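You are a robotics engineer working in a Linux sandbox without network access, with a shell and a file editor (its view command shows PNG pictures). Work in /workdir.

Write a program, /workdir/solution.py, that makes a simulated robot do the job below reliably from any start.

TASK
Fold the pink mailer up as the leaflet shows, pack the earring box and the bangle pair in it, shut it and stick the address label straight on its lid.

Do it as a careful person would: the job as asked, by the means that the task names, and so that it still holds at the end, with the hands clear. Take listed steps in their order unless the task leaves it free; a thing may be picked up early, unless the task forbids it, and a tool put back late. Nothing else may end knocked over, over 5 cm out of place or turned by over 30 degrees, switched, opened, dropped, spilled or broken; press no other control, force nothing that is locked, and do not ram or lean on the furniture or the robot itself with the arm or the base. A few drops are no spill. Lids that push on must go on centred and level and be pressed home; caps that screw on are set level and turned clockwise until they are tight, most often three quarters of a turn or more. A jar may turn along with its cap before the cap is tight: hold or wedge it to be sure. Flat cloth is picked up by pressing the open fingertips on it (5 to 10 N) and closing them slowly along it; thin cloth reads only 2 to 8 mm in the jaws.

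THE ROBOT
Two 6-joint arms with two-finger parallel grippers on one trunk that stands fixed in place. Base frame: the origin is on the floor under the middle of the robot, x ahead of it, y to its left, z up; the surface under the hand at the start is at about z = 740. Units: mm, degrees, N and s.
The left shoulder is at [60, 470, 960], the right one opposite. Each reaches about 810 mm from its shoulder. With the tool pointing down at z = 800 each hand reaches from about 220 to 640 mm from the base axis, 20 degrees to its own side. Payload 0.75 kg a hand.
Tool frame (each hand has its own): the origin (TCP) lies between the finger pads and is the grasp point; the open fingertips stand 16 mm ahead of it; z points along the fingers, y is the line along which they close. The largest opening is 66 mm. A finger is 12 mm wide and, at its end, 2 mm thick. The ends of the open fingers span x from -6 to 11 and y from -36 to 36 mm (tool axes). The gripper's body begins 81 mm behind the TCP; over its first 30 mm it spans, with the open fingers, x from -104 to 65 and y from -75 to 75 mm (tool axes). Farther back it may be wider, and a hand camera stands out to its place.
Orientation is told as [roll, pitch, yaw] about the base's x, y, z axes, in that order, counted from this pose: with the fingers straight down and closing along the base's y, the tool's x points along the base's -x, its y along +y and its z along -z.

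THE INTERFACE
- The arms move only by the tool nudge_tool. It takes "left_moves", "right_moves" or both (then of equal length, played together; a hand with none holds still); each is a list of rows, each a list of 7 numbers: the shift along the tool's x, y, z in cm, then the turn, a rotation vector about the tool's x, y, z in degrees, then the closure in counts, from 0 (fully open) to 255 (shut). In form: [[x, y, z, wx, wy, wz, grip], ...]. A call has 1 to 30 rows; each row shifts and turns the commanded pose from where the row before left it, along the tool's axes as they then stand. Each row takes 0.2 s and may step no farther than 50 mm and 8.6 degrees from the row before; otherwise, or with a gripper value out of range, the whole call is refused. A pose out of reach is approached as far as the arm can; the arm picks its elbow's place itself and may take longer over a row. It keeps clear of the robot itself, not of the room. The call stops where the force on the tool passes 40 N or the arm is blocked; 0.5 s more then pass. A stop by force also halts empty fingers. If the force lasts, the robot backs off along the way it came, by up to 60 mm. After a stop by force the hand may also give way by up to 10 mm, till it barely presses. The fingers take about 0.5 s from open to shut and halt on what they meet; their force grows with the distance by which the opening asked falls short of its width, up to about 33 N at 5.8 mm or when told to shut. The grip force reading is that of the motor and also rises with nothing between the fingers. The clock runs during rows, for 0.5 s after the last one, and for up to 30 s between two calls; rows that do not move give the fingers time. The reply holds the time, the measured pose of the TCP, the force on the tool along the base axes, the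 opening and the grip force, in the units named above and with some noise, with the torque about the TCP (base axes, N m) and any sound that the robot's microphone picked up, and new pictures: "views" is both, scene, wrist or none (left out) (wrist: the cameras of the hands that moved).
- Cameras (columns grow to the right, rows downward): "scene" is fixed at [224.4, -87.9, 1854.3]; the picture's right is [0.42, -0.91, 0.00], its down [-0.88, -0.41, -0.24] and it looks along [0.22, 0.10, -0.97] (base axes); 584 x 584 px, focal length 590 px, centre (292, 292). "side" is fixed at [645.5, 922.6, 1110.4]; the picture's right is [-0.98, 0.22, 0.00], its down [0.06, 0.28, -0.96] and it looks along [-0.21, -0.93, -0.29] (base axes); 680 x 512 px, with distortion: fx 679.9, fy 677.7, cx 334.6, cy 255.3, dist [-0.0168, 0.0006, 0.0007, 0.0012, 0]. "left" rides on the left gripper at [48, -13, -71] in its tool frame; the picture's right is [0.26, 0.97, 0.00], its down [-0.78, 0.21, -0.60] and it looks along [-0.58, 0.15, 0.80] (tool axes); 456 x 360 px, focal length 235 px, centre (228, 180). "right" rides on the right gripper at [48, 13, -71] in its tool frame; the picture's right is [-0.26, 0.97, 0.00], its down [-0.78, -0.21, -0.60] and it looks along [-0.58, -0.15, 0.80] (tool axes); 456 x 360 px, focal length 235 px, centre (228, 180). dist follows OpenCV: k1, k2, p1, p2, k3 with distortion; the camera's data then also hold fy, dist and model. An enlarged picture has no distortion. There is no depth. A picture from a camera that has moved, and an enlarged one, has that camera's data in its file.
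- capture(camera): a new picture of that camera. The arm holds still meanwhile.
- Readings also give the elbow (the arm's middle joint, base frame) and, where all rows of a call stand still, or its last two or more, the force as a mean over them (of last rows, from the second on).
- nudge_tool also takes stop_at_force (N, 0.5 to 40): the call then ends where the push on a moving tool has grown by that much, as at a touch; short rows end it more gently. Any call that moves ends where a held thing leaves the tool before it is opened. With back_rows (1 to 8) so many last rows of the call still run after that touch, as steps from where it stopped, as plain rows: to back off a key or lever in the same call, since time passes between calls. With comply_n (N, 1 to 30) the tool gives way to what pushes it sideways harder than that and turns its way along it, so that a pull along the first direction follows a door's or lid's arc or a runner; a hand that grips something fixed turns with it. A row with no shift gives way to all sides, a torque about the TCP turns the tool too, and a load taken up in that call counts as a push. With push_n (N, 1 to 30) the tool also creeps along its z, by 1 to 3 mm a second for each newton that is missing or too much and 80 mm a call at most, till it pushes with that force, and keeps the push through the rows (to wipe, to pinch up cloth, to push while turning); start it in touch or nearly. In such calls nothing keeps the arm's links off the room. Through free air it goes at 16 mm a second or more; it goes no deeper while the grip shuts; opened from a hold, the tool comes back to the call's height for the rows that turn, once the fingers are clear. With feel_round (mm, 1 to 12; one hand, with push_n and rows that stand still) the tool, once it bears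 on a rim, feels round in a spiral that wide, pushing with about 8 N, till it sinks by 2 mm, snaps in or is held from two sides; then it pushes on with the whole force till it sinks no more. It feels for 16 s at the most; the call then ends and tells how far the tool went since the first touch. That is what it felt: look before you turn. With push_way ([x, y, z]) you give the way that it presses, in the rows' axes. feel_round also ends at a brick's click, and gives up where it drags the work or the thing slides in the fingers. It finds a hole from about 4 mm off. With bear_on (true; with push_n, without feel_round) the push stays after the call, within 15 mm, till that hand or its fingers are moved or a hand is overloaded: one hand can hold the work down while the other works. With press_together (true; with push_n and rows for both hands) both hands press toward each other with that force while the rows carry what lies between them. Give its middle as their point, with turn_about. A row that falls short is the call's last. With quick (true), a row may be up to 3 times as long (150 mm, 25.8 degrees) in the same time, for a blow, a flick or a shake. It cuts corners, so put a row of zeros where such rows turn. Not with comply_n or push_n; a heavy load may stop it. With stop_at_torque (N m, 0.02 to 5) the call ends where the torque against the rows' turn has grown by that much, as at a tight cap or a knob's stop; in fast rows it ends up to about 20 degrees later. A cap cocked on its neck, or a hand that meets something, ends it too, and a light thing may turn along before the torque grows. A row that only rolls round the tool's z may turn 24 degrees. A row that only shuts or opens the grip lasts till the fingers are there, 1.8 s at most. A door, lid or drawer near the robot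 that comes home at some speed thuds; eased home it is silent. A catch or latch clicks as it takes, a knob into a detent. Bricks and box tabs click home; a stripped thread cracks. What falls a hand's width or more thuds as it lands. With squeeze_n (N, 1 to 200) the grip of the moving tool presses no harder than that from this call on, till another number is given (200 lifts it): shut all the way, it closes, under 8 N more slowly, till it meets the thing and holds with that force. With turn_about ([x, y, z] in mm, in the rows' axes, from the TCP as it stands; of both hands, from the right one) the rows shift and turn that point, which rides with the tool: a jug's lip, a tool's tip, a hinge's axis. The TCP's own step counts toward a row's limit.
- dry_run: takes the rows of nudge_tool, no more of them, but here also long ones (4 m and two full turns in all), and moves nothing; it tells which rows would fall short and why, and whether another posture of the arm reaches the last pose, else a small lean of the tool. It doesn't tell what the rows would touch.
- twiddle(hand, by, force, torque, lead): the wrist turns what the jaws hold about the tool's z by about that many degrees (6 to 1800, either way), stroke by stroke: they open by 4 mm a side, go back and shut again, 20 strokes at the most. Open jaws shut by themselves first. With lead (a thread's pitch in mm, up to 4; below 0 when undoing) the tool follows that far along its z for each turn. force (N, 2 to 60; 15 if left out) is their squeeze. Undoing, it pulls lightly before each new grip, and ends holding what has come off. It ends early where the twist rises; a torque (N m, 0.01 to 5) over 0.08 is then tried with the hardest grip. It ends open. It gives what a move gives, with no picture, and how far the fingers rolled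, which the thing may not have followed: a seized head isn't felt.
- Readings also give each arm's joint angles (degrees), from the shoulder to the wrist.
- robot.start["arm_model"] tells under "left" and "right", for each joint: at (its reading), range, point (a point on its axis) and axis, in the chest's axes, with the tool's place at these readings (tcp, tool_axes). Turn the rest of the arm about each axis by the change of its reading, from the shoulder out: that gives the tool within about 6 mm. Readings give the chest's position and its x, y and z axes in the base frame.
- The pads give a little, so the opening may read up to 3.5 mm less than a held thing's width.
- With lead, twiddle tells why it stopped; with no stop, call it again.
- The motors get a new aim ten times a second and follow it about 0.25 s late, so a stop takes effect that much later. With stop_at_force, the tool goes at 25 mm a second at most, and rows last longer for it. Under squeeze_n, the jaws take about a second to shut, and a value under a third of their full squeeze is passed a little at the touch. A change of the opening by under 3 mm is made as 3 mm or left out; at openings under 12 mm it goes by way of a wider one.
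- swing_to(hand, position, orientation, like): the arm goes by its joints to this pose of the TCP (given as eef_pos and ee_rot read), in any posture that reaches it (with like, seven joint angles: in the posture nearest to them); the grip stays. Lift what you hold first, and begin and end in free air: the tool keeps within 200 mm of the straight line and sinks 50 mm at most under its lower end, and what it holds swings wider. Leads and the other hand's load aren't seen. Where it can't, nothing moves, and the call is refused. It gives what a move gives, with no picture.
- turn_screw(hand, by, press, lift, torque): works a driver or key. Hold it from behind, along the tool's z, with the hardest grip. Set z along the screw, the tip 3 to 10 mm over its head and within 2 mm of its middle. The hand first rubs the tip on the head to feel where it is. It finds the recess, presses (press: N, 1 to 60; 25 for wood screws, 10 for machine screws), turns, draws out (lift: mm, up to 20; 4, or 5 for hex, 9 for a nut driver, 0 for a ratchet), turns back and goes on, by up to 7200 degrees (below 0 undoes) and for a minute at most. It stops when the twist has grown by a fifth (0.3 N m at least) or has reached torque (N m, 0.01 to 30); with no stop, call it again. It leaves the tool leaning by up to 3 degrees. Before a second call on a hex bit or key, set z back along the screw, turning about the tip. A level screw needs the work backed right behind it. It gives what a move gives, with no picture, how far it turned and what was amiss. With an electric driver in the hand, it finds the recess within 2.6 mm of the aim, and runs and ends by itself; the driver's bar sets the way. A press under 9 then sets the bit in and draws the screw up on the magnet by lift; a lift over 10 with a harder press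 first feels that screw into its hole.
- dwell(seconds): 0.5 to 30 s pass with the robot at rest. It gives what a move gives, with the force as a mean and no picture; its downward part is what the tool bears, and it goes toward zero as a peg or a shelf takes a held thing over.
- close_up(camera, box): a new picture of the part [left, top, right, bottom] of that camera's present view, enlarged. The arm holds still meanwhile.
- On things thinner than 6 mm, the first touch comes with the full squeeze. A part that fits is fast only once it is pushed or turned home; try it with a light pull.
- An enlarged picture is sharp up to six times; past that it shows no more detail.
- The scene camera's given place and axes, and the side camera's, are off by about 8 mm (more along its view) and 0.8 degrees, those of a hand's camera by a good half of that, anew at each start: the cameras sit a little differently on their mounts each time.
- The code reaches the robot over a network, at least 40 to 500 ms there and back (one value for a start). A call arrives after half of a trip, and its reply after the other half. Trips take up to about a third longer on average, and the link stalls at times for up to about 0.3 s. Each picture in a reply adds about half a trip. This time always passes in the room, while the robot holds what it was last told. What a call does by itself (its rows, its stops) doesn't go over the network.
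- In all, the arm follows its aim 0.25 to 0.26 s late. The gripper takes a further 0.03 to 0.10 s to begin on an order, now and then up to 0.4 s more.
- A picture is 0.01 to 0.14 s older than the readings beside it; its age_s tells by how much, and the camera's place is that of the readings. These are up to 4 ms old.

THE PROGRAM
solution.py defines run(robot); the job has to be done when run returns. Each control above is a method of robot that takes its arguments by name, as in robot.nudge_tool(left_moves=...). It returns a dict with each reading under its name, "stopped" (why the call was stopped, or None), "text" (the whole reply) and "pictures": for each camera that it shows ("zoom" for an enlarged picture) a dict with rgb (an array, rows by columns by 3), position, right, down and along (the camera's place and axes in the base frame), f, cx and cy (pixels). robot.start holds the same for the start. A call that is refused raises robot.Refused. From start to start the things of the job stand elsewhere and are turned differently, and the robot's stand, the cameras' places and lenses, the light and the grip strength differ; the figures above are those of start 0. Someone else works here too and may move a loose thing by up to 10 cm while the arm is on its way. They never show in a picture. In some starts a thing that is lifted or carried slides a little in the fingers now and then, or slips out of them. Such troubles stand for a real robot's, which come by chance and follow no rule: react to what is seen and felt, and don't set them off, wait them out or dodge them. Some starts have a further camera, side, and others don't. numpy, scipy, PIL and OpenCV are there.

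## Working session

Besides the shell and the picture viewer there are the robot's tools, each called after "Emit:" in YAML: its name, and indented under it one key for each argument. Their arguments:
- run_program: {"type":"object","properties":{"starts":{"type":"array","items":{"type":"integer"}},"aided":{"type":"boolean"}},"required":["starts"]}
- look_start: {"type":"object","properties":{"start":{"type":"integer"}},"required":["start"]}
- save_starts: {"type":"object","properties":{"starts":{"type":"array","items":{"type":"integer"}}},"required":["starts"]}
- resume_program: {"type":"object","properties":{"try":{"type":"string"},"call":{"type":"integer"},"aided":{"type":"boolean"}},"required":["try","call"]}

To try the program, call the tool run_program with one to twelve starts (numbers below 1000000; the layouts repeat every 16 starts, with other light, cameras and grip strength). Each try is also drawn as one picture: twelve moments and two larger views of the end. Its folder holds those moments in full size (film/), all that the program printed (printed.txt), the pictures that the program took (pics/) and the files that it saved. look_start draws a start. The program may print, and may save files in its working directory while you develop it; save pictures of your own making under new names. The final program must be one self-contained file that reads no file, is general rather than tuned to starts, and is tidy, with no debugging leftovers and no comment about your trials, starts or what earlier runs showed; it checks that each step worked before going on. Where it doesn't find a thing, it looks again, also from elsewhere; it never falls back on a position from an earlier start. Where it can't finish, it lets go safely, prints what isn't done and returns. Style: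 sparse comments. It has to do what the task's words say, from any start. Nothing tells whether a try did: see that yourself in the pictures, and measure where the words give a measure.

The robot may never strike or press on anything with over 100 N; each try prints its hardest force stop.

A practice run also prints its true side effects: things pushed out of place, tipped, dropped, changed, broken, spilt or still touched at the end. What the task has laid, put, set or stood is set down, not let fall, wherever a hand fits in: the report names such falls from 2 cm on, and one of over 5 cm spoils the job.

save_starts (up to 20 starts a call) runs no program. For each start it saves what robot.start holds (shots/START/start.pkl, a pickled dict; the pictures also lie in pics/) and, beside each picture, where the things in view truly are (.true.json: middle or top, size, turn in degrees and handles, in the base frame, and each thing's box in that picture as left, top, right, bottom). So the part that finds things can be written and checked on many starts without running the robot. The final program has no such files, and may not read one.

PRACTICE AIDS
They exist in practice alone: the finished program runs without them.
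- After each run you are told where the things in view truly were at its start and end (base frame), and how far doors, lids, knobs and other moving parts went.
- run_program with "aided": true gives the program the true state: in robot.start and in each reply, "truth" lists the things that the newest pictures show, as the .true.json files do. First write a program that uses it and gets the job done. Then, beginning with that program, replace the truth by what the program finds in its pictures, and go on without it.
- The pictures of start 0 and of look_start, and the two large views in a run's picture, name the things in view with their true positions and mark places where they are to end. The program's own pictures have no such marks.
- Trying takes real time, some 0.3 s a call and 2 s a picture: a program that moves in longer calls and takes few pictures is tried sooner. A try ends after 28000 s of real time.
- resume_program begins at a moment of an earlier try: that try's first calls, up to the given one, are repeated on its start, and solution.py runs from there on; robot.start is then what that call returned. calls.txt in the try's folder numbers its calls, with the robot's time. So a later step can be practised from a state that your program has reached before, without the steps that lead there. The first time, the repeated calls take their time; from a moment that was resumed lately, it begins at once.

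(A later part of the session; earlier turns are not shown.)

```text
truly, parts that move: pink mailer right outer wall turns from 90 (shut) to 0 (open) degrees: -0 at the start, -4.2 to 90.5 on the way, 89.6 at the end; pink mailer front wall turns from 90 (shut) to 0 (open) degrees: 0 at the start, 0 to 147.7 on the way, 89.3 at the end; pink mailer right front ear turns from 90 (shut) to 0 (open) degrees: -0 at the start, -34.5 to 164.1 on the way, 89.9 at the end; pink mailer back wall turns from 90 (shut) to 0 (open) degrees: -0 at the start, -0 to 146.5 on the way, 91.1 at the end; pink mailer right wall top turns from 90 (shut) to 0 (open) degrees: -0 at the start, -0.6 to 99.2 on the way, 83.6 at the end; pink mailer right back ear turns from 90 (shut) to 0 (open) degrees: 0 at the start, -29 to 171.4 on the way, 90 at the end; pink mailer right inner wall turns from 90 (shut) to 0 (open) degrees: -0 at the start, -0.1 to 99.3 on the way, 95.7 at the end; pink mailer left outer wall turns from 90 (shut) to 0 (open) degrees: -0 at the start, -0.1 to 89.9 on the way, 89.6 at the end

start 210: the program ran to its end; ended at 1286 s after 492 calls; force stops 0; side effects: none; picture: runs/067_start210/film.png
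truly, at the start (base frame, mm): pink mailer middle [357.0, 43.0, 741.0], turned -62.0 degrees; earring box middle [422.0, 333.0, 760.0], turned 138.0 degrees; pink mailer inside top [361.0, 45.0, 743.0], turned -62.0 degrees; bangle pair middle [500.0, 403.0, 761.0], turned 132.0 degrees; address label middle [389.0, -361.0, 815.0], turned -53.0 degrees; pink mailer right front ear middle [334.0, -86.0, 741.0], turned to -0.0 degrees (shut 90.0, open 0.0); pink mailer right outer wall middle [412.0, -58.0, 741.0], turned to -0.0 degrees (shut 90.0, open 0.0); pink mailer right wall top middle [428.0, -89.0, 741.0], turned to -0.0 degrees (shut 90.0, open 0.0); pink mailer front wall middle [285.0, 4.0, 741.0], turned to 0.0 degrees (shut 90.0, open 0.0); pink mailer right inner wall middle [444.0, -119.0, 741.0], turned to -0.0 degrees (shut 90.0, open 0.0); pink mailer right back ear middle [478.0, -9.0, 741.0], turned to 0.0 degrees (shut 90.0, open 0.0); pink mailer left back ear middle [381.0, 172.0, 741.0], turned to 0.0 degrees (shut 90.0, open 0.0); pink mailer left wall top middle [287.0, 175.0, 741.0], turned to -0.0 degrees (shut 90.0, open 0.0); pink mailer back wall middle [431.0, 82.0, 741.0], turned to -0.0 degrees (shut 90.0, open 0.0); pink mailer left inner wall middle [271.0, 205.0, 741.0], turned to -0.0 degrees (shut 90.0, open 0.0); pink mailer left outer wall middle [303.0, 145.0, 741.0], turned to -0.0 degrees (shut 90.0, open 0.0)
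truly, at the end (base frame, mm): pink mailer middle [356.0, 108.0, 741.0], turned -90.0 degrees; earring box middle [365.0, 71.0, 752.0], turned 3.0 degrees; pink mailer inside top [360.0, 108.0, 743.0], turned -90.0 degrees; bangle pair middle [362.0, 147.0, 753.0], turned 81.0 degrees; address label middle [360.0, 86.0, 804.0], turned -92.0 degrees; order board middle [463.0, 370.0, 745.0], turned 132.0 degrees; pink mailer left wall top middle [355.0, 188.0, 805.0], turned to 83.2 degrees (shut 90.0, open 0.0); pink mailer left outer wall middle [355.0, 191.0, 773.0], turned to 89.6 degrees (shut 90.0, open 0.0); pink mailer left front ear middle [326.0, 188.0, 772.0], turned to 89.4 degrees (shut 90.0, open 0.0); pink mailer left inner wall middle [355.0, 184.0, 775.0], turned to 96.1 degrees (shut 90.0, open 0.0); pink mailer left lid wing middle [357.0, 180.0, 779.0], turned to 90.7 degrees (shut 90.0, open 0.0); pink mailer left back ear middle [383.0, 188.0, 771.0], turned to 89.5 degrees (shut 90.0, open 0.0); pink mailer right wall top middle [356.0, 28.0, 805.0], turned to 81.4 degrees (shut 90.0, open 0.0); pink mailer lid middle [356.0, 108.0, 802.0], turned to 91.5 degrees (shut 90.0, open 0.0); pink mailer front wall middle [304.0, 107.0, 773.0], turned to 89.3 degrees (shut 90.0, open 0.0); pink mailer tuck flap middle [307.0, 108.0, 772.0], turned to 88.1 degrees (shut 90.0, open 0.0)
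truly, parts that move: pink mailer right front ear turns from 90 (shut) to 0 (open) degrees: -0 at the start, -35.7 to 164.9 on the way, 89.9 at the end; pink mailer right outer wall turns from 90 (shut) to 0 (open) degrees: -0 at the start, -8.2 to 90.6 on the way, 89.6 at the end; pink mailer right wall top turns from 90 (shut) to 0 (open) degrees: -0 at the start, -0.5 to 98.7 on the way, 81.4 at the end; pink mailer front wall turns from 90 (shut) to 0 (open) degrees: 0 at the start, 0 to 148.1 on the way, 89.3 at the end; pink mailer right inner wall turns from 90 (shut) to 0 (open) degrees: -0 at the start, -0.5 to 107.9 on the way, 97.9 at the end; pink mailer right back ear turns from 90 (shut) to 0 (open) degrees: 0 at the start, -29.8 to 170.3 on the way, 90 at the end; pink mailer left back ear turns from 90 (shut) to 0 (open) degrees: 0 at the start, -38.5 to 164.6 on the way, 89.5 at the end; pink mailer left wall top turns from 90 (shut) to 0 (open) degrees: -0 at the start, -0.4 to 98.9 on the way, 83.2 at the end

start 212: the program ran to its end; ended at 1338 s after 546 calls; force stops 0; side effects: none; picture: runs/067_start212/film.png
truly, at the start (base frame, mm): pink mailer middle [250.0, -43.0, 741.0], turned -66.0 degrees; earring box middle [342.0, 339.0, 760.0], turned 7.0 degrees; pink mailer inside top [254.0, -41.0, 743.0], turned -66.0 degrees; bangle pair middle [344.0, 234.0, 761.0], turned 1.0 degrees; address label middle [310.0, -379.0, 815.0], turned -73.0 degrees; pink mailer right outer wall middle [297.0, -148.0, 741.0], turned to -0.0 degrees (shut 90.0, open 0.0); pink mailer right wall top middle [312.0, -180.0, 741.0], turned to -0.0 degrees (shut 90.0, open 0.0); pink mailer right inner wall middle [326.0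, -211.0, 741.0], turned to -0.0 degrees (shut 90.0, open 0.0); pink mailer right back ear middle [367.0, -103.0, 741.0], turned to 0.0 degrees (shut 90.0, open 0.0); pink mailer right front ear middle [218.0, -170.0, 741.0], turned to -0.0 degrees (shut 90.0, open 0.0); pink mailer left lid wing middle [361.0, 111.0, 741.0], turned to 0.0 degrees (shut 90.0, open 0.0); pink mailer left back ear middle [283.0, 84.0, 741.0], turned to 0.0 degrees (shut 90.0, open 0.0); pink mailer back wall middle [326.0, -9.0, 741.0], turned to -0.0 degrees (shut 90.0, open 0.0); pink mailer right lid wing middle [439.0, -63.0, 741.0], turned to 0.0 degrees (shut 90.0, open 0.0); label feeder middle [356.0, -365.0, 777.0], turned -73.0 degrees; pink mailer front wall middle [175.0, -77.0, 741.0], turned to 0.0 degrees (shut 90.0, open 0.0)
truly, at the end (base frame, mm): pink mailer middle [359.0, 61.0, 741.0], turned -91.0 degrees; earring box middle [366.0, 27.0, 752.0], turned -86.0 degrees; pink mailer inside top [363.0, 61.0, 743.0], turned -91.0 degrees; bangle pair middle [366.0, 94.0, 753.0], turned -32.0 degrees; address label middle [360.0, 42.0, 804.0], turned -90.0 degrees; order board middle [343.0, 283.0, 745.0], turned 1.0 degrees; pink mailer left wall top middle [360.0, 141.0, 805.0], turned to 82.7 degrees (shut 90.0, open 0.0); pink mailer left front ear middle [331.0, 141.0, 772.0], turned to 89.5 degrees (shut 90.0, open 0.0); pink mailer left outer wall middle [360.0, 144.0, 773.0], turned to 89.6 degrees (shut 90.0, open 0.0); pink mailer left inner wall middle [360.0, 137.0, 775.0], turned to 96.6 degrees (shut 90.0, open 0.0); pink mailer left lid wing middle [361.0, 131.0, 779.0], turned to 94.5 degrees (shut 90.0, open 0.0); pink mailer left back ear middle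 [388.0, 140.0, 771.0], turned to 89.5 degrees (shut 90.0, open 0.0); pink mailer lid middle [359.0, 61.0, 802.0], turned to 91.5 degrees (shut 90.0, open 0.0); pink mailer front wall middle [307.0, 61.0, 773.0], turned to 89.3 degrees (shut 90.0, open 0.0); pink mailer tuck flap middle [310.0, 61.0, 772.0], turned to 88.1 degrees (shut 90.0, open 0.0); pink mailer right wall top middle [358.0, -20.0, 804.0], turned to 92.3 degrees (shut 90.0, open 0.0)
truly, parts that move: pink mailer right outer wall turns from 90 (shut) to 0 (open) degrees: -0 at the start, -5.3 to 90.4 on the way, 89.6 at the end; pink mailer right wall top turns from 90 (shut) to 0 (open) degrees: -0 at the start, -0.6 to 98.2 on the way, 92.3 at the end; pink mailer right inner wall turns from 90 (shut) to 0 (open) degrees: -0 at the start, -1.9 to 102.1 on the way, 87 at the end; pink mailer right back ear turns from 90 (shut) to 0 (open) degrees: 0 at the start, -31.3 to 162.4 on the way, 89.9 at the end; pink mailer right front ear turns from 90 (shut) to 0 (open) degrees: -0 at the start, -35.8 to 167.1 on the way, 89.9 at the end; pink mailer left lid wing turns from 90 (shut) to 0 (open) degrees: 0 at the start, -7.4 to 172 on the way, 94.5 at the end; pink mailer left back ear turns from 90 (shut) to 0 (open) degrees: 0 at the start, -41.1 to 165.1 on the way, 89.5 at the end; pink mailer back wall turns from 90 (shut) to 0 (open) degrees: -0 at the start, -0.2 to 147 on the way, 91.1 at the end

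start 213: the program ran to its end; ended at 1314 s after 510 calls; force stops 1, the hardest at 42 N; side effects: none; picture: runs/067_start213/film.png
truly, at the start (base frame, mm): pink mailer middle [293.0, -3.0, 741.0], turned -112.0 degrees; earring box middle [311.0, 377.0, 760.0], turned 159.0 degrees; pink mailer inside top [297.0, -5.0, 743.0], turned -112.0 degrees; bangle pair middle [360.0, 470.0, 761.0], turned 153.0 degrees; address label middle [336.0, -276.0, 815.0], turned -105.0 degrees; pink mailer back wall middle [370.0, -35.0, 741.0], turned to -0.0 degrees (shut 90.0, open 0.0); pink mailer right back ear middle [330.0, -129.0, 741.0], turned to 0.0 degrees (shut 90.0, open 0.0); pink mailer lid middle [445.0, -66.0, 741.0], turned to -0.0 degrees (shut 90.0, open 0.0); pink mailer left back ear middle [407.0, 60.0, 741.0], turned to 0.0 degrees (shut 90.0, open 0.0); pink mailer right outer wall middle [249.0, -110.0, 741.0], turned to -0.0 degrees (shut 90.0, open 0.0); pink mailer right lid wing middle [409.0, -154.0, 741.0], turned to 0.0 degrees (shut 90.0, open 0.0); pink mailer left outer wall middle [337.0, 103.0, 741.0], turned to -0.0 degrees (shut 90.0, open 0.0); pink mailer front wall middle [217.0, 28.0, 741.0], turned to 0.0 degrees (shut 90.0, open 0.0); pink mailer left lid wing middle [481.0, 22.0, 741.0], turned to 0.0 degrees (shut 90.0, open 0.0); pink mailer right wall top middle [236.0, -142.0, 741.0], turned to -0.0 degrees (shut 90.0, open 0.0); pink mailer right front ear middle [179.0, -67.0, 741.0], turned to -0.0 degrees (shut 90.0, open 0.0)
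truly, at the end (base frame, mm): pink mailer middle [367.0, 140.0, 741.0], turned -91.0 degrees; earring box middle [373.0, 102.0, 752.0], turned 92.0 degrees; pink mailer inside top [371.0, 140.0, 743.0], turned -91.0 degrees; bangle pair middle [374.0, 174.0, 753.0], turned 118.0 degrees; address label middle [366.0, 113.0, 804.0], turned -91.0 degrees; order board middle [335.0, 427.0, 745.0], turned 152.0 degrees; pink mailer left wall top middle [369.0, 220.0, 805.0], turned to 81.3 degrees (shut 90.0, open 0.0); pink mailer left outer wall middle [369.0, 223.0, 773.0], turned to 89.6 degrees (shut 90.0, open 0.0); pink mailer left front ear middle [340.0, 221.0, 772.0], turned to 89.5 degrees (shut 90.0, open 0.0); pink mailer left inner wall middle [369.0, 216.0, 775.0], turned to 98.0 degrees (shut 90.0, open 0.0); pink mailer left back ear middle [398.0, 219.0, 771.0], turned to 89.5 degrees (shut 90.0, open 0.0); pink mailer left lid wing middle [371.0, 211.0, 779.0], turned to 92.6 degrees (shut 90.0, open 0.0); pink mailer right wall top middle [365.0, 60.0, 805.0], turned to 85.2 degrees (shut 90.0, open 0.0); pink mailer lid middle [368.0, 140.0, 802.0], turned to 91.5 degrees (shut 90.0, open 0.0); pink mailer front wall middle [315.0, 141.0, 773.0], turned to 89.3 degrees (shut 90.0, open 0.0); pink mailer tuck flap middle [318.0, 141.0, 772.0], turned to 88.1 degrees (shut 90.0, open 0.0)
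truly, parts that move: pink mailer back wall turns from 90 (shut) to 0 (open) degrees: -0 at the start, -0 to 145.9 on the way, 91.1 at the end; pink mailer right back ear turns from 90 (shut) to 0 (open) degrees: 0 at the start, -25.3 to 170.1 on the way, 89.5 at the end; pink mailer lid turns from 90 (shut) to 0 (open) degrees: -0 at the start, -0.9 to 91.5 on the way, 91.5 at the end; pink mailer left back ear turns from 90 (shut) to 0 (open) degrees: 0 at the start, -37.6 to 166 on the way, 89.5 at the end; pink mailer right outer wall turns from 90 (shut) to 0 (open) degrees: -0 at the start, -3.9 to 90.3 on the way, 89.6 at the end; pink mailer right lid wing turns from 90 (shut) to 0 (open) degrees: 0 at the start, -0.6 to 169.9 on the way, 92.3 at the end; pink mailer left outer wall turns from 90 (shut) to 0 (open) degrees: -0 at the start, -0.1 to 89.9 on the way, 89.6 at the end; pink mailer front wall turns from 90 (shut) to 0 (open) degrees: 0 at the start, 0 to 147.3 on the way, 89.3 at the end

start 214: the program ran to its end; ended at 1098 s after 504 calls; force stops 0; side effects: none; picture: runs/067_start214/film.png
truly, at the start (base frame, mm): pink mailer middle [260.0, -39.0, 741.0], turned -106.0 degrees; earring box middle [307.0, 321.0, 760.0], turned 67.0 degrees; pink mailer inside top [264.0, -40.0, 743.0], turned -106.0 degrees; bangle pair middle [399.0, 270.0, 761.0], turned 61.0 degrees; address label middle [345.0, -370.0, 815.0], turned -74.0 degrees; pink mailer right lid wing middle [392.0, -174.0, 741.0], turned to 0.0 degrees (shut 90.0, open 0.0); pink mailer right back ear middle [311.0, -159.0, 741.0], turned to 0.0 degrees (shut 90.0, open 0.0); pink mailer lid middle [418.0, -83.0, 741.0], turned to -0.0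 degrees (shut 90.0, open 0.0); pink mailer back wall middle [340.0, -61.0, 741.0], turned to -0.0 degrees (shut 90.0, open 0.0); pink mailer tuck flap middle [493.0, -104.0, 741.0], turned to -0.0 degrees (shut 90.0, open 0.0); label feeder middle [391.0, -356.0, 777.0], turned -74.0 degrees; pink mailer right outer wall middle [229.0, -149.0, 741.0], turned to -0.0 degrees (shut 90.0, open 0.0); pink mailer right wall top middle [219.0, -183.0, 741.0], turned to -0.0 degrees (shut 90.0, open 0.0); pink mailer right inner wall middle [210.0, -216.0, 741.0], turned to -0.0 degrees (shut 90.0, open 0.0); pink mailer left lid wing middle [444.0, 9.0, 741.0], turned to 0.0 degrees (shut 90.0, open 0.0); order board middle [355.0, 294.0, 745.0], turned 61.0 degrees
truly, at the end (base frame, mm): pink mailer middle [358.0, 77.0, 741.0], turned -91.0 degrees; earring box middle [372.0, 41.0, 752.0], turned 6.0 degrees; pink mailer inside top [362.0, 77.0, 743.0], turned -91.0 degrees; bangle pair middle [367.0, 111.0, 753.0], turned 75.0 degrees; address label middle [360.0, 54.0, 804.0], turned -92.0 degrees; order board middle [355.0, 295.0, 745.0], turned 61.0 degrees; pink mailer left wall top middle [359.0, 157.0, 805.0], turned to 80.9 degrees (shut 90.0, open 0.0); pink mailer left outer wall middle [360.0, 161.0, 773.0], turned to 89.6 degrees (shut 90.0, open 0.0); pink mailer left front ear middle [330.0, 158.0, 772.0], turned to 89.5 degrees (shut 90.0, open 0.0); pink mailer left inner wall middle [359.0, 154.0, 775.0], turned to 98.4 degrees (shut 90.0, open 0.0); pink mailer left lid wing middle [361.0, 148.0, 779.0], turned to 93.1 degrees (shut 90.0, open 0.0); pink mailer left back ear middle [388.0, 157.0, 771.0], turned to 89.5 degrees (shut 90.0, open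 0.0); pink mailer lid middle [359.0, 77.0, 802.0], turned to 91.5 degrees (shut 90.0, open 0.0); pink mailer right wall top middle [357.0, -3.0, 805.0], turned to 85.3 degrees (shut 90.0, open 0.0); pink mailer front wall middle [306.0, 78.0, 773.0], turned to 89.3 degrees (shut 90.0, open 0.0); pink mailer tuck flap middle [309.0, 78.0, 772.0], turned to 88.1 degrees (shut 90.0, open 0.0)
truly, parts that move: pink mailer right lid wing turns from 90 (shut) to 0 (open) degrees: 0 at the start, -1.4 to 171.2 on the way, 92.8 at the end; pink mailer right back ear turns from 90 (shut) to 0 (open) degrees: 0 at the start, -28.7 to 166.9 on the way, 89.6 at the end; pink mailer lid turns from 90 (shut) to 0 (open) degrees: -0 at the start, -1.3 to 91.5 on the way, 91.5 at the end; pink mailer back wall turns from 90 (shut) to 0 (open) degrees: -0 at the start, -0 to 146.7 on the way, 91.1 at the end; pink mailer tuck flap turns from 90 (shut) to 0 (open) degrees: -0 at the start, -0 to 122.8 on the way, 88.1 at the end; pink mailer right outer wall turns from 90 (shut) to 0 (open) degrees: -0 at the start, -5.2 to 90.5 on the way, 89.6 at the end; pink mailer right wall top turns from 90 (shut) to 0 (open) degrees: -0 at the start, -0.6 to 99.4 on the way, 85.3 at the end; pink mailer right inner wall turns from 90 (shut) to 0 (open) degrees: -0 at the start, -0 to 100.1 on the way, 94.1 at the end

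start 215: the program ran to its end; ended at 1210 s after 514 calls; force stops 0; side effects: none; picture: runs/067_start215/film.png
truly, at the start (base frame, mm): pink mailer middle [265.0, -50.0, 741.0], turned -118.0 degrees; earring box middle [413.0, 357.0, 760.0], turned -4.0 degrees; pink mailer inside top [269.0, -52.0, 743.0], turned -118.0 degrees; bangle pair middle [395.0, 253.0, 761.0], turned -10.0 degrees; address label middle [379.0, -374.0, 815.0], turned -70.0 degrees; pink mailer left inner wall middle [353.0, 112.0, 741.0], turned to -0.0 degrees (shut 90.0, open 0.0); order board middle [403.0, 302.0, 745.0], turned -10.0 degrees; pink mailer back wall middle [339.0, -90.0, 741.0], turned to -0.0 degrees (shut 90.0, open 0.0); pink mailer left wall top middle [337.0, 82.0, 741.0], turned to -0.0 degrees (shut 90.0, open 0.0); pink mailer lid middle [410.0, -128.0, 741.0], turned to -0.0 degrees (shut 90.0, open 0.0); pink mailer right back ear middle [288.0, -179.0, 741.0], turned to 0.0 degrees (shut 90.0, open 0.0); pink mailer right lid wing middle [365.0, -212.0, 741.0], turned to 0.0 degrees (shut 90.0, open 0.0); pink mailer left outer wall middle [320.0, 51.0, 741.0], turned to -0.0 degrees (shut 90.0, open 0.0); pink mailer left back ear middle [386.0, 1.0, 741.0], turned to 0.0 degrees (shut 90.0, open 0.0); pink mailer right outer wall middle [211.0, -151.0, 741.0], turned to -0.0 degrees (shut 90.0, open 0.0); pink mailer left front ear middle [243.0, 79.0, 741.0], turned to -0.0 degrees (shut 90.0, open 0.0)
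truly, at the end (base frame, mm): pink mailer middle [362.0, 75.0, 741.0], turned -89.0 degrees; earring box middle [370.0, 36.0, 752.0], turned 5.0 degrees; pink mailer inside top [366.0, 76.0, 743.0], turned -89.0 degrees; bangle pair middle [366.0, 108.0, 753.0], turned 1.0 degrees; address label middle [364.0, 52.0, 804.0], turned -90.0 degrees; order board middle [404.0, 300.0, 745.0], turned -10.0 degrees; pink mailer left wall top middle [361.0, 156.0, 805.0], turned to 81.5 degrees (shut 90.0, open 0.0); pink mailer left front ear middle [332.0, 155.0, 772.0], turned to 89.5 degrees (shut 90.0, open 0.0); pink mailer left outer wall middle [361.0, 159.0, 773.0], turned to 89.6 degrees (shut 90.0, open 0.0); pink mailer left inner wall middle [361.0, 152.0, 775.0], turned to 97.8 degrees (shut 90.0, open 0.0); pink mailer left lid wing middle [363.0, 146.0, 779.0], turned to 93.3 degrees (shut 90.0, open 0.0); pink mailer left back ear middle [389.0, 156.0, 771.0], turned to 89.5 degrees (shut 90.0, open 0.0); pink mailer right wall top middle [363.0, -5.0, 805.0], turned to 81.5 degrees (shut 90.0, open 0.0); pink mailer lid middle [363.0, 75.0, 802.0], turned to 91.5 degrees (shut 90.0, open 0.0); pink mailer front wall middle [310.0, 75.0, 773.0], turned to 89.3 degrees (shut 90.0, open 0.0); pink mailer tuck flap middle [313.0, 75.0, 772.0], turned to 88.1 degrees (shut 90.0, open 0.0)
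truly, parts that move: pink mailer left inner wall turns from 90 (shut) to 0 (open) degrees: -0 at the start, -0 to 108.8 on the way, 97.8 at the end; pink mailer back wall turns from 90 (shut) to 0 (open) degrees: -0 at the start, -0.1 to 146.3 on the way, 91.1 at the end; pink mailer left wall top turns from 90 (shut) to 0 (open) degrees: -0 at the start, -0.4 to 98.2 on the way, 81.5 at the end; pink mailer lid turns from 90 (shut) to 0 (open) degrees: -0 at the start, -1.4 to 91.5 on the way, 91.5 at the end; pink mailer right back ear turns from 90 (shut) to 0 (open) degrees: 0 at the start, -27.9 to 164.7 on the way, 89.7 at the end; pink mailer right lid wing turns from 90 (shut) to 0 (open) degrees: 0 at the start, 0 to 171 on the way, 92.4 at the end; pink mailer left outer wall turns from 90 (shut) to 0 (open) degrees: -0 at the start, -0.1 to 89.9 on the way, 89.6 at the end; pink mailer left back ear turns from 90 (shut) to 0 (open) degrees: 0 at the start, -39 to 165.4 on the way, 89.5 at the end

start 219: the program ran to its end; ended at 831 s after 332 calls; force stops 2, the hardest at 41 N; side effects: none; picture: runs/067_start219/film.png
truly, at the start (base frame, mm): pink mailer middle [358.0, 52.0, 741.0], turned -80.0 degrees; earring box middle [325.0, 413.0, 760.0], turned 73.0 degrees; pink mailer inside top [362.0, 52.0, 743.0], turned -80.0 degrees; bangle pair middle [422.0, 371.0, 761.0], turned 67.0 degrees; address label middle [362.0, -293.0, 815.0], turned -72.0 degrees; order board middle [376.0, 391.0, 745.0], turned 67.0 degrees; pink mailer left inner wall middle [325.0, 232.0, 741.0], turned to -0.0 degrees (shut 90.0, open 0.0); pink mailer right front ear middle [296.0, -64.0, 741.0], turned to -0.0 degrees (shut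 90.0, open 0.0); pink mailer front wall middle [276.0, 37.0, 741.0], turned to 0.0 degrees (shut 90.0, open 0.0); pink mailer left wall top middle [331.0, 199.0, 741.0], turned to -0.0 degrees (shut 90.0, open 0.0); pink mailer right outer wall middle [378.0, -62.0, 741.0], turned to -0.0 degrees (shut 90.0, open 0.0); pink mailer right wall top middle [385.0, -96.0, 741.0], turned to -0.0 degrees (shut 90.0, open 0.0); pink mailer left back ear middle [420.0, 167.0, 741.0], turned to 0.0 degrees (shut 90.0, open 0.0); pink mailer right inner wall middle [391.0, -129.0, 741.0], turned to -0.0 degrees (shut 90.0, open 0.0); pink mailer left lid wing middle [502.0, 175.0, 741.0], turned to 0.0 degrees (shut 90.0, open 0.0); pink mailer left outer wall middle [337.0, 165.0, 741.0], turned to -0.0 degrees (shut 90.0, open 0.0)
truly, at the end (base frame, mm): pink mailer middle [366.0, 97.0, 741.0], turned -89.0 degrees; earring box middle [325.0, 413.0, 760.0], turned 73.0 degrees; pink mailer inside top [370.0, 97.0, 743.0], turned -89.0 degrees; bangle pair middle [422.0, 371.0, 761.0], turned 67.0 degrees; address label middle [362.0, -293.0, 815.0], turned -72.0 degrees; order board middle [376.0, 391.0, 745.0], turned 67.0 degrees; label feeder middle [407.0, -279.0, 777.0], turned -72.0 degrees; pink mailer left lid wing middle [423.0, 193.0, 854.0], turned to 1.0 degrees (shut 90.0, open 0.0); pink mailer left wall top middle [364.0, 177.0, 805.0], turned to 81.0 degrees (shut 90.0, open 0.0); pink mailer left back ear middle [394.0, 178.0, 772.0], turned to 89.4 degrees (shut 90.0, open 0.0); pink mailer left outer wall middle [364.0, 181.0, 773.0], turned to 89.6 degrees (shut 90.0, open 0.0); pink mailer tuck flap middle [435.0, 99.0, 931.0], turned to 0.0 degrees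 (shut 90.0, open 0.0); pink mailer left inner wall middle [364.0, 174.0, 775.0], turned to 98.3 degrees (shut 90.0, open 0.0); pink mailer left front ear middle [336.0, 177.0, 771.0], turned to 89.5 degrees (shut 90.0, open 0.0); pink mailer lid middle [425.0, 98.0, 854.0], turned to -6.0 degrees (shut 90.0, open 0.0); pink mailer back wall middle [418.0, 98.0, 773.0], turned to 88.7 degrees (shut 90.0, open 0.0)
truly, parts that move: pink mailer left inner wall turns from 90 (shut) to 0 (open) degrees: -0 at the start, -0 to 108.4 on the way, 98.3 at the end; pink mailer right front ear turns from 90 (shut) to 0 (open) degrees: -0 at the start, -25.7 to 165 on the way, 96.4 at the end; pink mailer front wall turns from 90 (shut) to 0 (open) degrees: 0 at the start, 0 to 147.2 on the way, 91.1 at the end; pink mailer left wall top turns from 90 (shut) to 0 (open) degrees: -0 at the start, -0.4 to 98.2 on the way, 81 at the end; pink mailer right outer wall turns from 90 (shut) to 0 (open) degrees: -0 at the start, -4.2 to 87.3 on the way, 56.6 at the end; pink mailer right wall top turns from 90 (shut) to 0 (open) degrees: -0 at the start, -2.3 to 88.4 on the way, 27.8 at the end; pink mailer left back ear turns from 90 (shut) to 0 (open) degrees: 0 at the start, -38.7 to 164.8 on the way, 89.4 at the end; pink mailer right inner wall turns from 90 (shut) to 0 (open) degrees: -0 at the start, -2 to 117 on the way, 76.4 at the end
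y", line 340, in move
    self.play({arm: track[1:] + track[-1:] * rest for arm, track in tracks.items()}, **options)
    ~~~~~~~~~^^^^^^^^^^^^^^^^^^^^^^^^^^^^^^^^^^^^^^^^^^^^^^^^^^^^^^^^^^^^^^^^^^^^^^^^^^^^^^^^^^
  File "solution.py", line 2008, in _checked
    return _play(self, tracks, **k)
  File "solution.py", line 320, in play
    raise Trouble(f"the arm was stopped: {reply['stopped']}")
<run_path>.Trouble: the arm was stopped: stopped in row 12 (right hand): the force on the tool passed its limit at 41 N (the readings are from after the stop); the commanded pose is now the measured one

start 220: the program ran to its end; ended at 1089 s after 497 calls; force stops 0; side effects: none; picture: runs/067_start220/film.png
truly, at the start (base frame, mm): pink mailer middle [327.0, -100.0, 741.0], turned -82.0 degrees; earring box middle [389.0, 271.0, 760.0], turned 100.0 degrees; pink mailer inside top [331.0, -100.0, 743.0], turned -82.0 degrees; bangle pair middle [494.0, 279.0, 761.0], turned 94.0 degrees; address label middle [332.0, -434.0, 815.0], turned -100.0 degrees; pink mailer left inner wall middle [300.0, 82.0, 741.0], turned to -0.0 degrees (shut 90.0, open 0.0); pink mailer left wall top middle [305.0, 48.0, 741.0], turned to -0.0 degrees (shut 90.0, open 0.0); pink mailer left outer wall middle [310.0, 14.0, 741.0], turned to -0.0 degrees (shut 90.0, open 0.0); pink mailer left back ear middle [392.0, 13.0, 741.0], turned to 0.0 degrees (shut 90.0, open 0.0); order board middle [444.0, 275.0, 745.0], turned 94.0 degrees; pink mailer left front ear middle [231.0, -11.0, 741.0], turned to -0.0 degrees (shut 90.0, open 0.0); pink mailer left lid wing middle [475.0, 18.0, 741.0], turned to 0.0 degrees (shut 90.0, open 0.0); pink mailer right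 wall top middle [348.0, -248.0, 741.0], turned to -0.0 degrees (shut 90.0, open 0.0); pink mailer right outer wall middle [343.0, -214.0, 741.0], turned to -0.0 degrees (shut 90.0, open 0.0); pink mailer right inner wall middle [353.0, -282.0, 741.0], turned to -0.0 degrees (shut 90.0, open 0.0); pink mailer right back ear middle [422.0, -190.0, 741.0], turned to 0.0 degrees (shut 90.0, open 0.0)
truly, at the end (base frame, mm): pink mailer middle [361.0, 25.0, 741.0], turned -89.0 degrees; earring box middle [369.0, -14.0, 752.0], turned 96.0 degrees; pink mailer inside top [365.0, 25.0, 743.0], turned -89.0 degrees; bangle pair middle [367.0, 56.0, 753.0], turned 92.0 degrees; address label middle [360.0, 4.0, 804.0], turned -89.0 degrees; order board middle [444.0, 275.0, 745.0], turned 94.0 degrees; pink mailer left wall top middle [360.0, 105.0, 805.0], turned to 84.1 degrees (shut 90.0, open 0.0); pink mailer left front ear middle [331.0, 105.0, 772.0], turned to 89.5 degrees (shut 90.0, open 0.0); pink mailer left outer wall middle [360.0, 109.0, 773.0], turned to 89.6 degrees (shut 90.0, open 0.0); pink mailer left inner wall middle [360.0, 102.0, 775.0], turned to 95.2 degrees (shut 90.0, open 0.0); pink mailer left lid wing middle [362.0, 96.0, 779.0], turned to 93.7 degrees (shut 90.0, open 0.0); pink mailer left back ear middle [388.0, 106.0, 771.0], turned to 89.5 degrees (shut 90.0, open 0.0); pink mailer lid middle [361.0, 25.0, 802.0], turned to 91.5 degrees (shut 90.0, open 0.0); pink mailer front wall middle [309.0, 25.0, 773.0], turned to 89.3 degrees (shut 90.0, open 0.0); pink mailer tuck flap middle [312.0, 25.0, 772.0], turned to 88.1 degrees (shut 90.0, open 0.0)
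truly, parts that move: pink mailer left inner wall turns from 90 (shut) to 0 (open) degrees: -0 at the start, -0 to 100.9 on the way, 95.2 at the end; pink mailer left wall top turns from 90 (shut) to 0 (open) degrees: -0 at the start, -0.6 to 95.6 on the way, 84.1 at the end; pink mailer left outer wall turns from 90 (shut) to 0 (open) degrees: -0 at the start, -0.1 to 90.6 on the way, 89.6 at the end; pink mailer left back ear turns from 90 (shut) to 0 (open) degrees: 0 at the start, -39 to 168.6 on the way, 89.5 at the end; pink mailer left front ear turns from 90 (shut) to 0 (open) degrees: -0 at the start, -42 to 165.9 on the way, 89.5 at the end; pink mailer left lid wing turns from 90 (shut) to 0 (open) degrees: 0 at the start, -13 to 172 on the way, 93.7 at the end; pink mailer right wall top turns from 90 (shut) to 0 (open) degrees: -0 at the start, -0.6 to 98.9 on the way, 84.3 at the end; pink mailer right outer wall turns from 90 (shut) to 0 (open) degrees: -0 at the start, -1.9 to 90.3 on the way, 89.6 at the end

start 221: the program ran to its end; ended at 1113 s after 479 calls; force stops 0; side effects: none; picture: runs/067_start221/film.png
truly, at the start (base frame, mm): pink mailer middle [260.0, -5.0, 741.0], turned -116.0 degrees; earring box middle [439.0, 345.0, 760.0], turned -127.0 degrees; pink mailer inside top [264.0, -7.0, 743.0], turned -116.0 degrees; bangle pair middle [363.0, 417.0, 761.0], turned -133.0 degrees; address label middle [345.0, -315.0, 815.0], turned -96.0 degrees; pink mailer back wall middle [334.0, -42.0, 741.0], turned to -0.0 degrees (shut 90.0, open 0.0); pink mailer lid middle [407.0, -78.0, 741.0], turned to -0.0 degrees (shut 90.0, open 0.0); pink mailer right back ear middle [287.0, -133.0, 741.0],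 turned to 0.0 degrees (shut 90.0, open 0.0); pink mailer right lid wing middle [365.0, -163.0, 741.0], turned to 0.0 degrees (shut 90.0, open 0.0); pink mailer left back ear middle [379.0, 50.0, 741.0], turned to 0.0 degrees (shut 90.0, open 0.0); pink mailer left lid wing middle [449.0, 7.0, 741.0], turned to 0.0 degrees (shut 90.0, open 0.0); pink mailer tuck flap middle [477.0, -113.0, 741.0], turned to -0.0 degrees (shut 90.0, open 0.0); pink mailer right outer wall middle [209.0, -108.0, 741.0], turned to -0.0 degrees (shut 90.0, open 0.0); pink mailer left outer wall middle [311.0, 98.0, 741.0], turned to -0.0 degrees (shut 90.0, open 0.0); pink mailer right wall top middle [193.0, -139.0, 741.0], turned to -0.0 degrees (shut 90.0, open 0.0); pink mailer front wall middle [186.0, 32.0, 741.0], turned to 0.0 degrees (shut 90.0, open 0.0)
truly, at the end (base frame, mm): pink mailer middle [358.0, 104.0, 741.0], turned -90.0 degrees; earring box middle [368.0, 66.0, 752.0], turned -177.0 degrees; pink mailer inside top [362.0, 104.0, 743.0], turned -90.0 degrees; bangle pair middle [368.0, 139.0, 753.0], turned -153.0 degrees; address label middle [360.0, 78.0, 804.0], turned -89.0 degrees; order board middle [399.0, 383.0, 745.0], turned -133.0 degrees; pink mailer left wall top middle [358.0, 185.0, 805.0], turned to 83.5 degrees (shut 90.0, open 0.0); pink mailer left outer wall middle [358.0, 188.0, 773.0], turned to 89.6 degrees (shut 90.0, open 0.0); pink mailer left front ear middle [329.0, 185.0, 772.0], turned to 89.5 degrees (shut 90.0, open 0.0); pink mailer left inner wall middle [358.0, 181.0, 775.0], turned to 95.8 degrees (shut 90.0, open 0.0); pink mailer left lid wing middle [360.0, 175.0, 779.0], turned to 93.1 degrees (shut 90.0, open 0.0); pink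 mailer left back ear middle [387.0, 185.0, 771.0], turned to 89.5 degrees (shut 90.0, open 0.0); pink mailer lid middle [359.0, 104.0, 802.0], turned to 91.5 degrees (shut 90.0, open 0.0); pink mailer front wall middle [306.0, 105.0, 773.0], turned to 89.3 degrees (shut 90.0, open 0.0); pink mailer tuck flap middle [309.0, 105.0, 772.0], turned to 88.1 degrees (shut 90.0, open 0.0); pink mailer back wall middle [409.0, 104.0, 773.0], turned to 91.1 degrees (shut 90.0, open 0.0)
truly, parts that move: pink mailer back wall turns from 90 (shut) to 0 (open) degrees: -0 at the start, -0 to 146.7 on the way, 91.1 at the end; pink mailer lid turns from 90 (shut) to 0 (open) degrees: -0 at the start, -1.3 to 91.5 on the way, 91.5 at the end; pink mailer right back ear turns from 90 (shut) to 0 (open) degrees: 0 at the start, -30.1 to 162.1 on the way, 89.5 at the end; pink mailer right lid wing turns from 90 (shut) to 0 (open) degrees: 0 at the start, -1.2 to 169.2 on the way, 93.6 at the end; pink mailer left back ear turns from 90 (shut) to 0 (open) degrees: 0 at the start, -39.8 to 164.5 on the way, 89.5 at the end; pink mailer left lid wing turns from 90 (shut) to 0 (open) degrees: 0 at the start, -12.3 to 172 on the way, 93.1 at the end; pink mailer tuck flap turns from 90 (shut) to 0 (open) degrees: -0 at the start, -0 to 122.9 on the way, 88.1 at the end; pink mailer right outer wall turns from 90 (shut) to 0 (open) degrees: -0 at the start, -9.4 to 90.2 on the way, 89.6 at the end

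start 222: the program ran to its end; ended at 1082 s after 471 calls; force stops 0; side effects: none; picture: runs/067_start222/film.png
truly, at the start (base frame, mm): pink mailer middle [236.0, -1.0, 741.0], turned -97.0 degrees; earring box middle [434.0, 373.0, 760.0], turned -133.0 degrees; pink mailer inside top [240.0, -1.0, 743.0], turned -97.0 degrees; bangle pair middle [365.0, 452.0, 761.0], turned -139.0 degrees; address label middle [398.0, -256.0, 815.0], turned -89.0 degrees; pink mailer back wall middle [319.0, -11.0, 741.0], turned to -0.0 degrees (shut 90.0, open 0.0); pink mailer lid middle [400.0, -21.0, 741.0], turned to -0.0 degrees (shut 90.0, open 0.0); pink mailer right back ear middle [305.0, -113.0, 741.0], turned to 0.0 degrees (shut 90.0, open 0.0); pink mailer right lid wing middle [388.0, -115.0, 741.0], turned to 0.0 degrees (shut 90.0, open 0.0); pink mailer left lid wing middle [411.0, 73.0, 741.0], turned to 0.0 degrees (shut 90.0, open 0.0); pink mailer tuck flap middle [477.0, -31.0, 741.0], turned to -0.0 degrees (shut 90.0, open 0.0); pink mailer left back ear middle [330.0, 91.0, 741.0], turned to 0.0 degrees (shut 90.0, open 0.0); pink mailer right outer wall middle [222.0, -115.0, 741.0], turned to -0.0 degrees (shut 90.0, open 0.0); pink mailer right wall top middle [218.0, -149.0, 741.0], turned to -0.0 degrees (shut 90.0, open 0.0); pink mailer left outer wall middle [251.0, 113.0, 741.0], turned to -0.0 degrees (shut 90.0, open 0.0); pink mailer right inner wall middle [214.0, -183.0, 741.0], turned to -0.0 degrees (shut 90.0, open 0.0)
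truly, at the end (base frame, mm): pink mailer middle [360.0, 156.0, 741.0], turned -91.0 degrees; earring box middle [365.0, 117.0, 752.0], turned -179.0 degrees; pink mailer inside top [364.0, 156.0, 743.0], turned -91.0 degrees; bangle pair middle [364.0, 186.0, 753.0], turned -178.0 degrees; address label middle [363.0, 131.0, 804.0], turned -92.0 degrees; order board middle [398.0, 414.0, 745.0], turned -139.0 degrees; pink mailer left wall top middle [362.0, 237.0, 805.0], turned to 83.4 degrees (shut 90.0, open 0.0); pink mailer left outer wall middle [362.0, 240.0, 773.0], turned to 89.6 degrees (shut 90.0, open 0.0); pink mailer left front ear middle [333.0, 237.0, 772.0], turned to 89.5 degrees (shut 90.0, open 0.0); pink mailer left inner wall middle [362.0, 233.0, 775.0], turned to 95.9 degrees (shut 90.0, open 0.0); pink mailer left back ear middle [390.0, 236.0, 771.0], turned to 89.5 degrees (shut 90.0, open 0.0); pink mailer left lid wing middle [363.0, 227.0, 779.0], turned to 92.9 degrees (shut 90.0, open 0.0); pink mailer right wall top middle [359.0, 76.0, 805.0], turned to 86.4 degrees (shut 90.0, open 0.0); pink mailer lid middle [361.0, 156.0, 802.0], turned to 91.5 degrees (shut 90.0, open 0.0); pink mailer front wall middle [308.0, 157.0, 773.0], turned to 89.3 degrees (shut 90.0, open 0.0); pink mailer tuck flap middle [311.0, 157.0, 772.0], turned to 88.1 degrees (shut 90.0, open 0.0)
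truly, parts that move: pink mailer back wall turns from 90 (shut) to 0 (open) degrees: -0 at the start, -0 to 146.6 on the way, 91.1 at the end; pink mailer lid turns from 90 (shut) to 0 (open) degrees: -0 at the start, -1.3 to 91.5 on the way, 91.5 at the end; pink mailer right back ear turns from 90 (shut) to 0 (open) degrees: 0 at the start, -24 to 160.7 on the way, 89.5 at the end; pink mailer right lid wing turns from 90 (shut) to 0 (open) degrees: 0 at the start, 0 to 170.4 on the way, 91.4 at the end; pink mailer left lid wing turns from 90 (shut) to 0 (open) degrees: 0 at the start, -13.4 to 172 on the way, 92.9 at the end; pink mailer tuck flap turns from 90 (shut) to 0 (open) degrees: -0 at the start, -0.1 to 123.7 on the way, 88.1 at the end; pink mailer left back ear turns from 90 (shut) to 0 (open) degrees: 0 at the start, -42 to 163.1 on the way, 89.5 at the end; pink mailer right outer wall turns from 90 (shut) to 0 (open) degrees: -0 at the start, -10.7 to 89.9 on the way, 89.6 at the end
```

```bash
cd /workdir && ls && wc -l src/*.py && cat x/inject.py && ls runs | tail -30
```

```text
a.png
build.py
dev.py
ed.py
geo.py
kin.py
lay.py
lg.py
lib0.py
m1.txt
m2.txt
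mock.py
mont.py
nn.sh
nt.sh
off.py
old
pics
q.sh
rect.py
runs
seq.py
sh2.sh
shots
show.sh
solution.py
src
src_bak_049
src_bak_057
src_bak_059
src_bak_062
src_bak_064
start0
t1.py
t10.py
t11.py
t12.py
t13.py
t14.py
t15.py
t16.py
t17.py
t18.py
t19.py
t2.py
t20.py
t21.py
t22.py
t23.py
t24.py
t25.py
t26.py
t27.pkl
t27.py
t28.py
t29.py
t3.py
t30.py
t31.py
t32.py
t33.py
t34.py
t35.py
t4.py
t5.py
t6.py
t7.py
t8.py
t9.py
t_find.py
vis0.py
x
  378 src/a_core.py
  373 src/b_mailer.py
   89 src/c_things.py
  434 src/d_hand.py
  516 src/e_job.py
   12 src/z_main.py
 1802 total
PEEK[0]=False
FIRST,LAST=0,99
def experiment(job):
    todo={}
    _crease,_check=Hand.crease_side,Hand.check_hold
    def crease(self,folds):
        mode=todo.pop(self.s,None)
        if mode=='after':
            note('INJECT after'); raise Trouble('injected')
        PEEK[0]=True
        try: _crease(self,folds)
        finally: PEEK[0]=False
    Hand.crease_side=crease
    _move=Hand.move
    def move(self,way,step=5.0,**o):
        if todo.get(self.s) in (3,5) and not isinstance(way,Pose) and len(way)==10 and step==7 and sys._getframe(1).f_code.co_name=='raise_side':
            n=todo.pop(self.s); note('INJECT slip',n); _move(self,way[:n],step); raise Trouble('injected')
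        _move(self,way,step,**o)
    Hand.move=move
    for k,(name,*step) in enumerate(job.steps()):
        if k==1:
            n=int(abs(job.mailer.x+job.mailer.y))%6
            todo.update([{},{1:'after'},{-1:'after'},{1:5},{-1:3},{}][n])
        if FIRST<=k<=LAST:
            note('==',k,name,LOG[-1]['reply'].get('t') if LOG else ''); job.mark(f's{k}'); job.attempt(*step)
064_start132
064_start139
064_start22
065_start200
065_start201
065_start202
065_start203
065_start204
065_start205
065_start206
065_start207
065_start208
065_start209
065_start210
065_start211
066_start200
066_start209
066_start210
067_start200
067_start207
067_start209
067_start210
067_start212
067_start213
067_start214
067_start215
067_start219
067_start220
067_start221
067_start222
```

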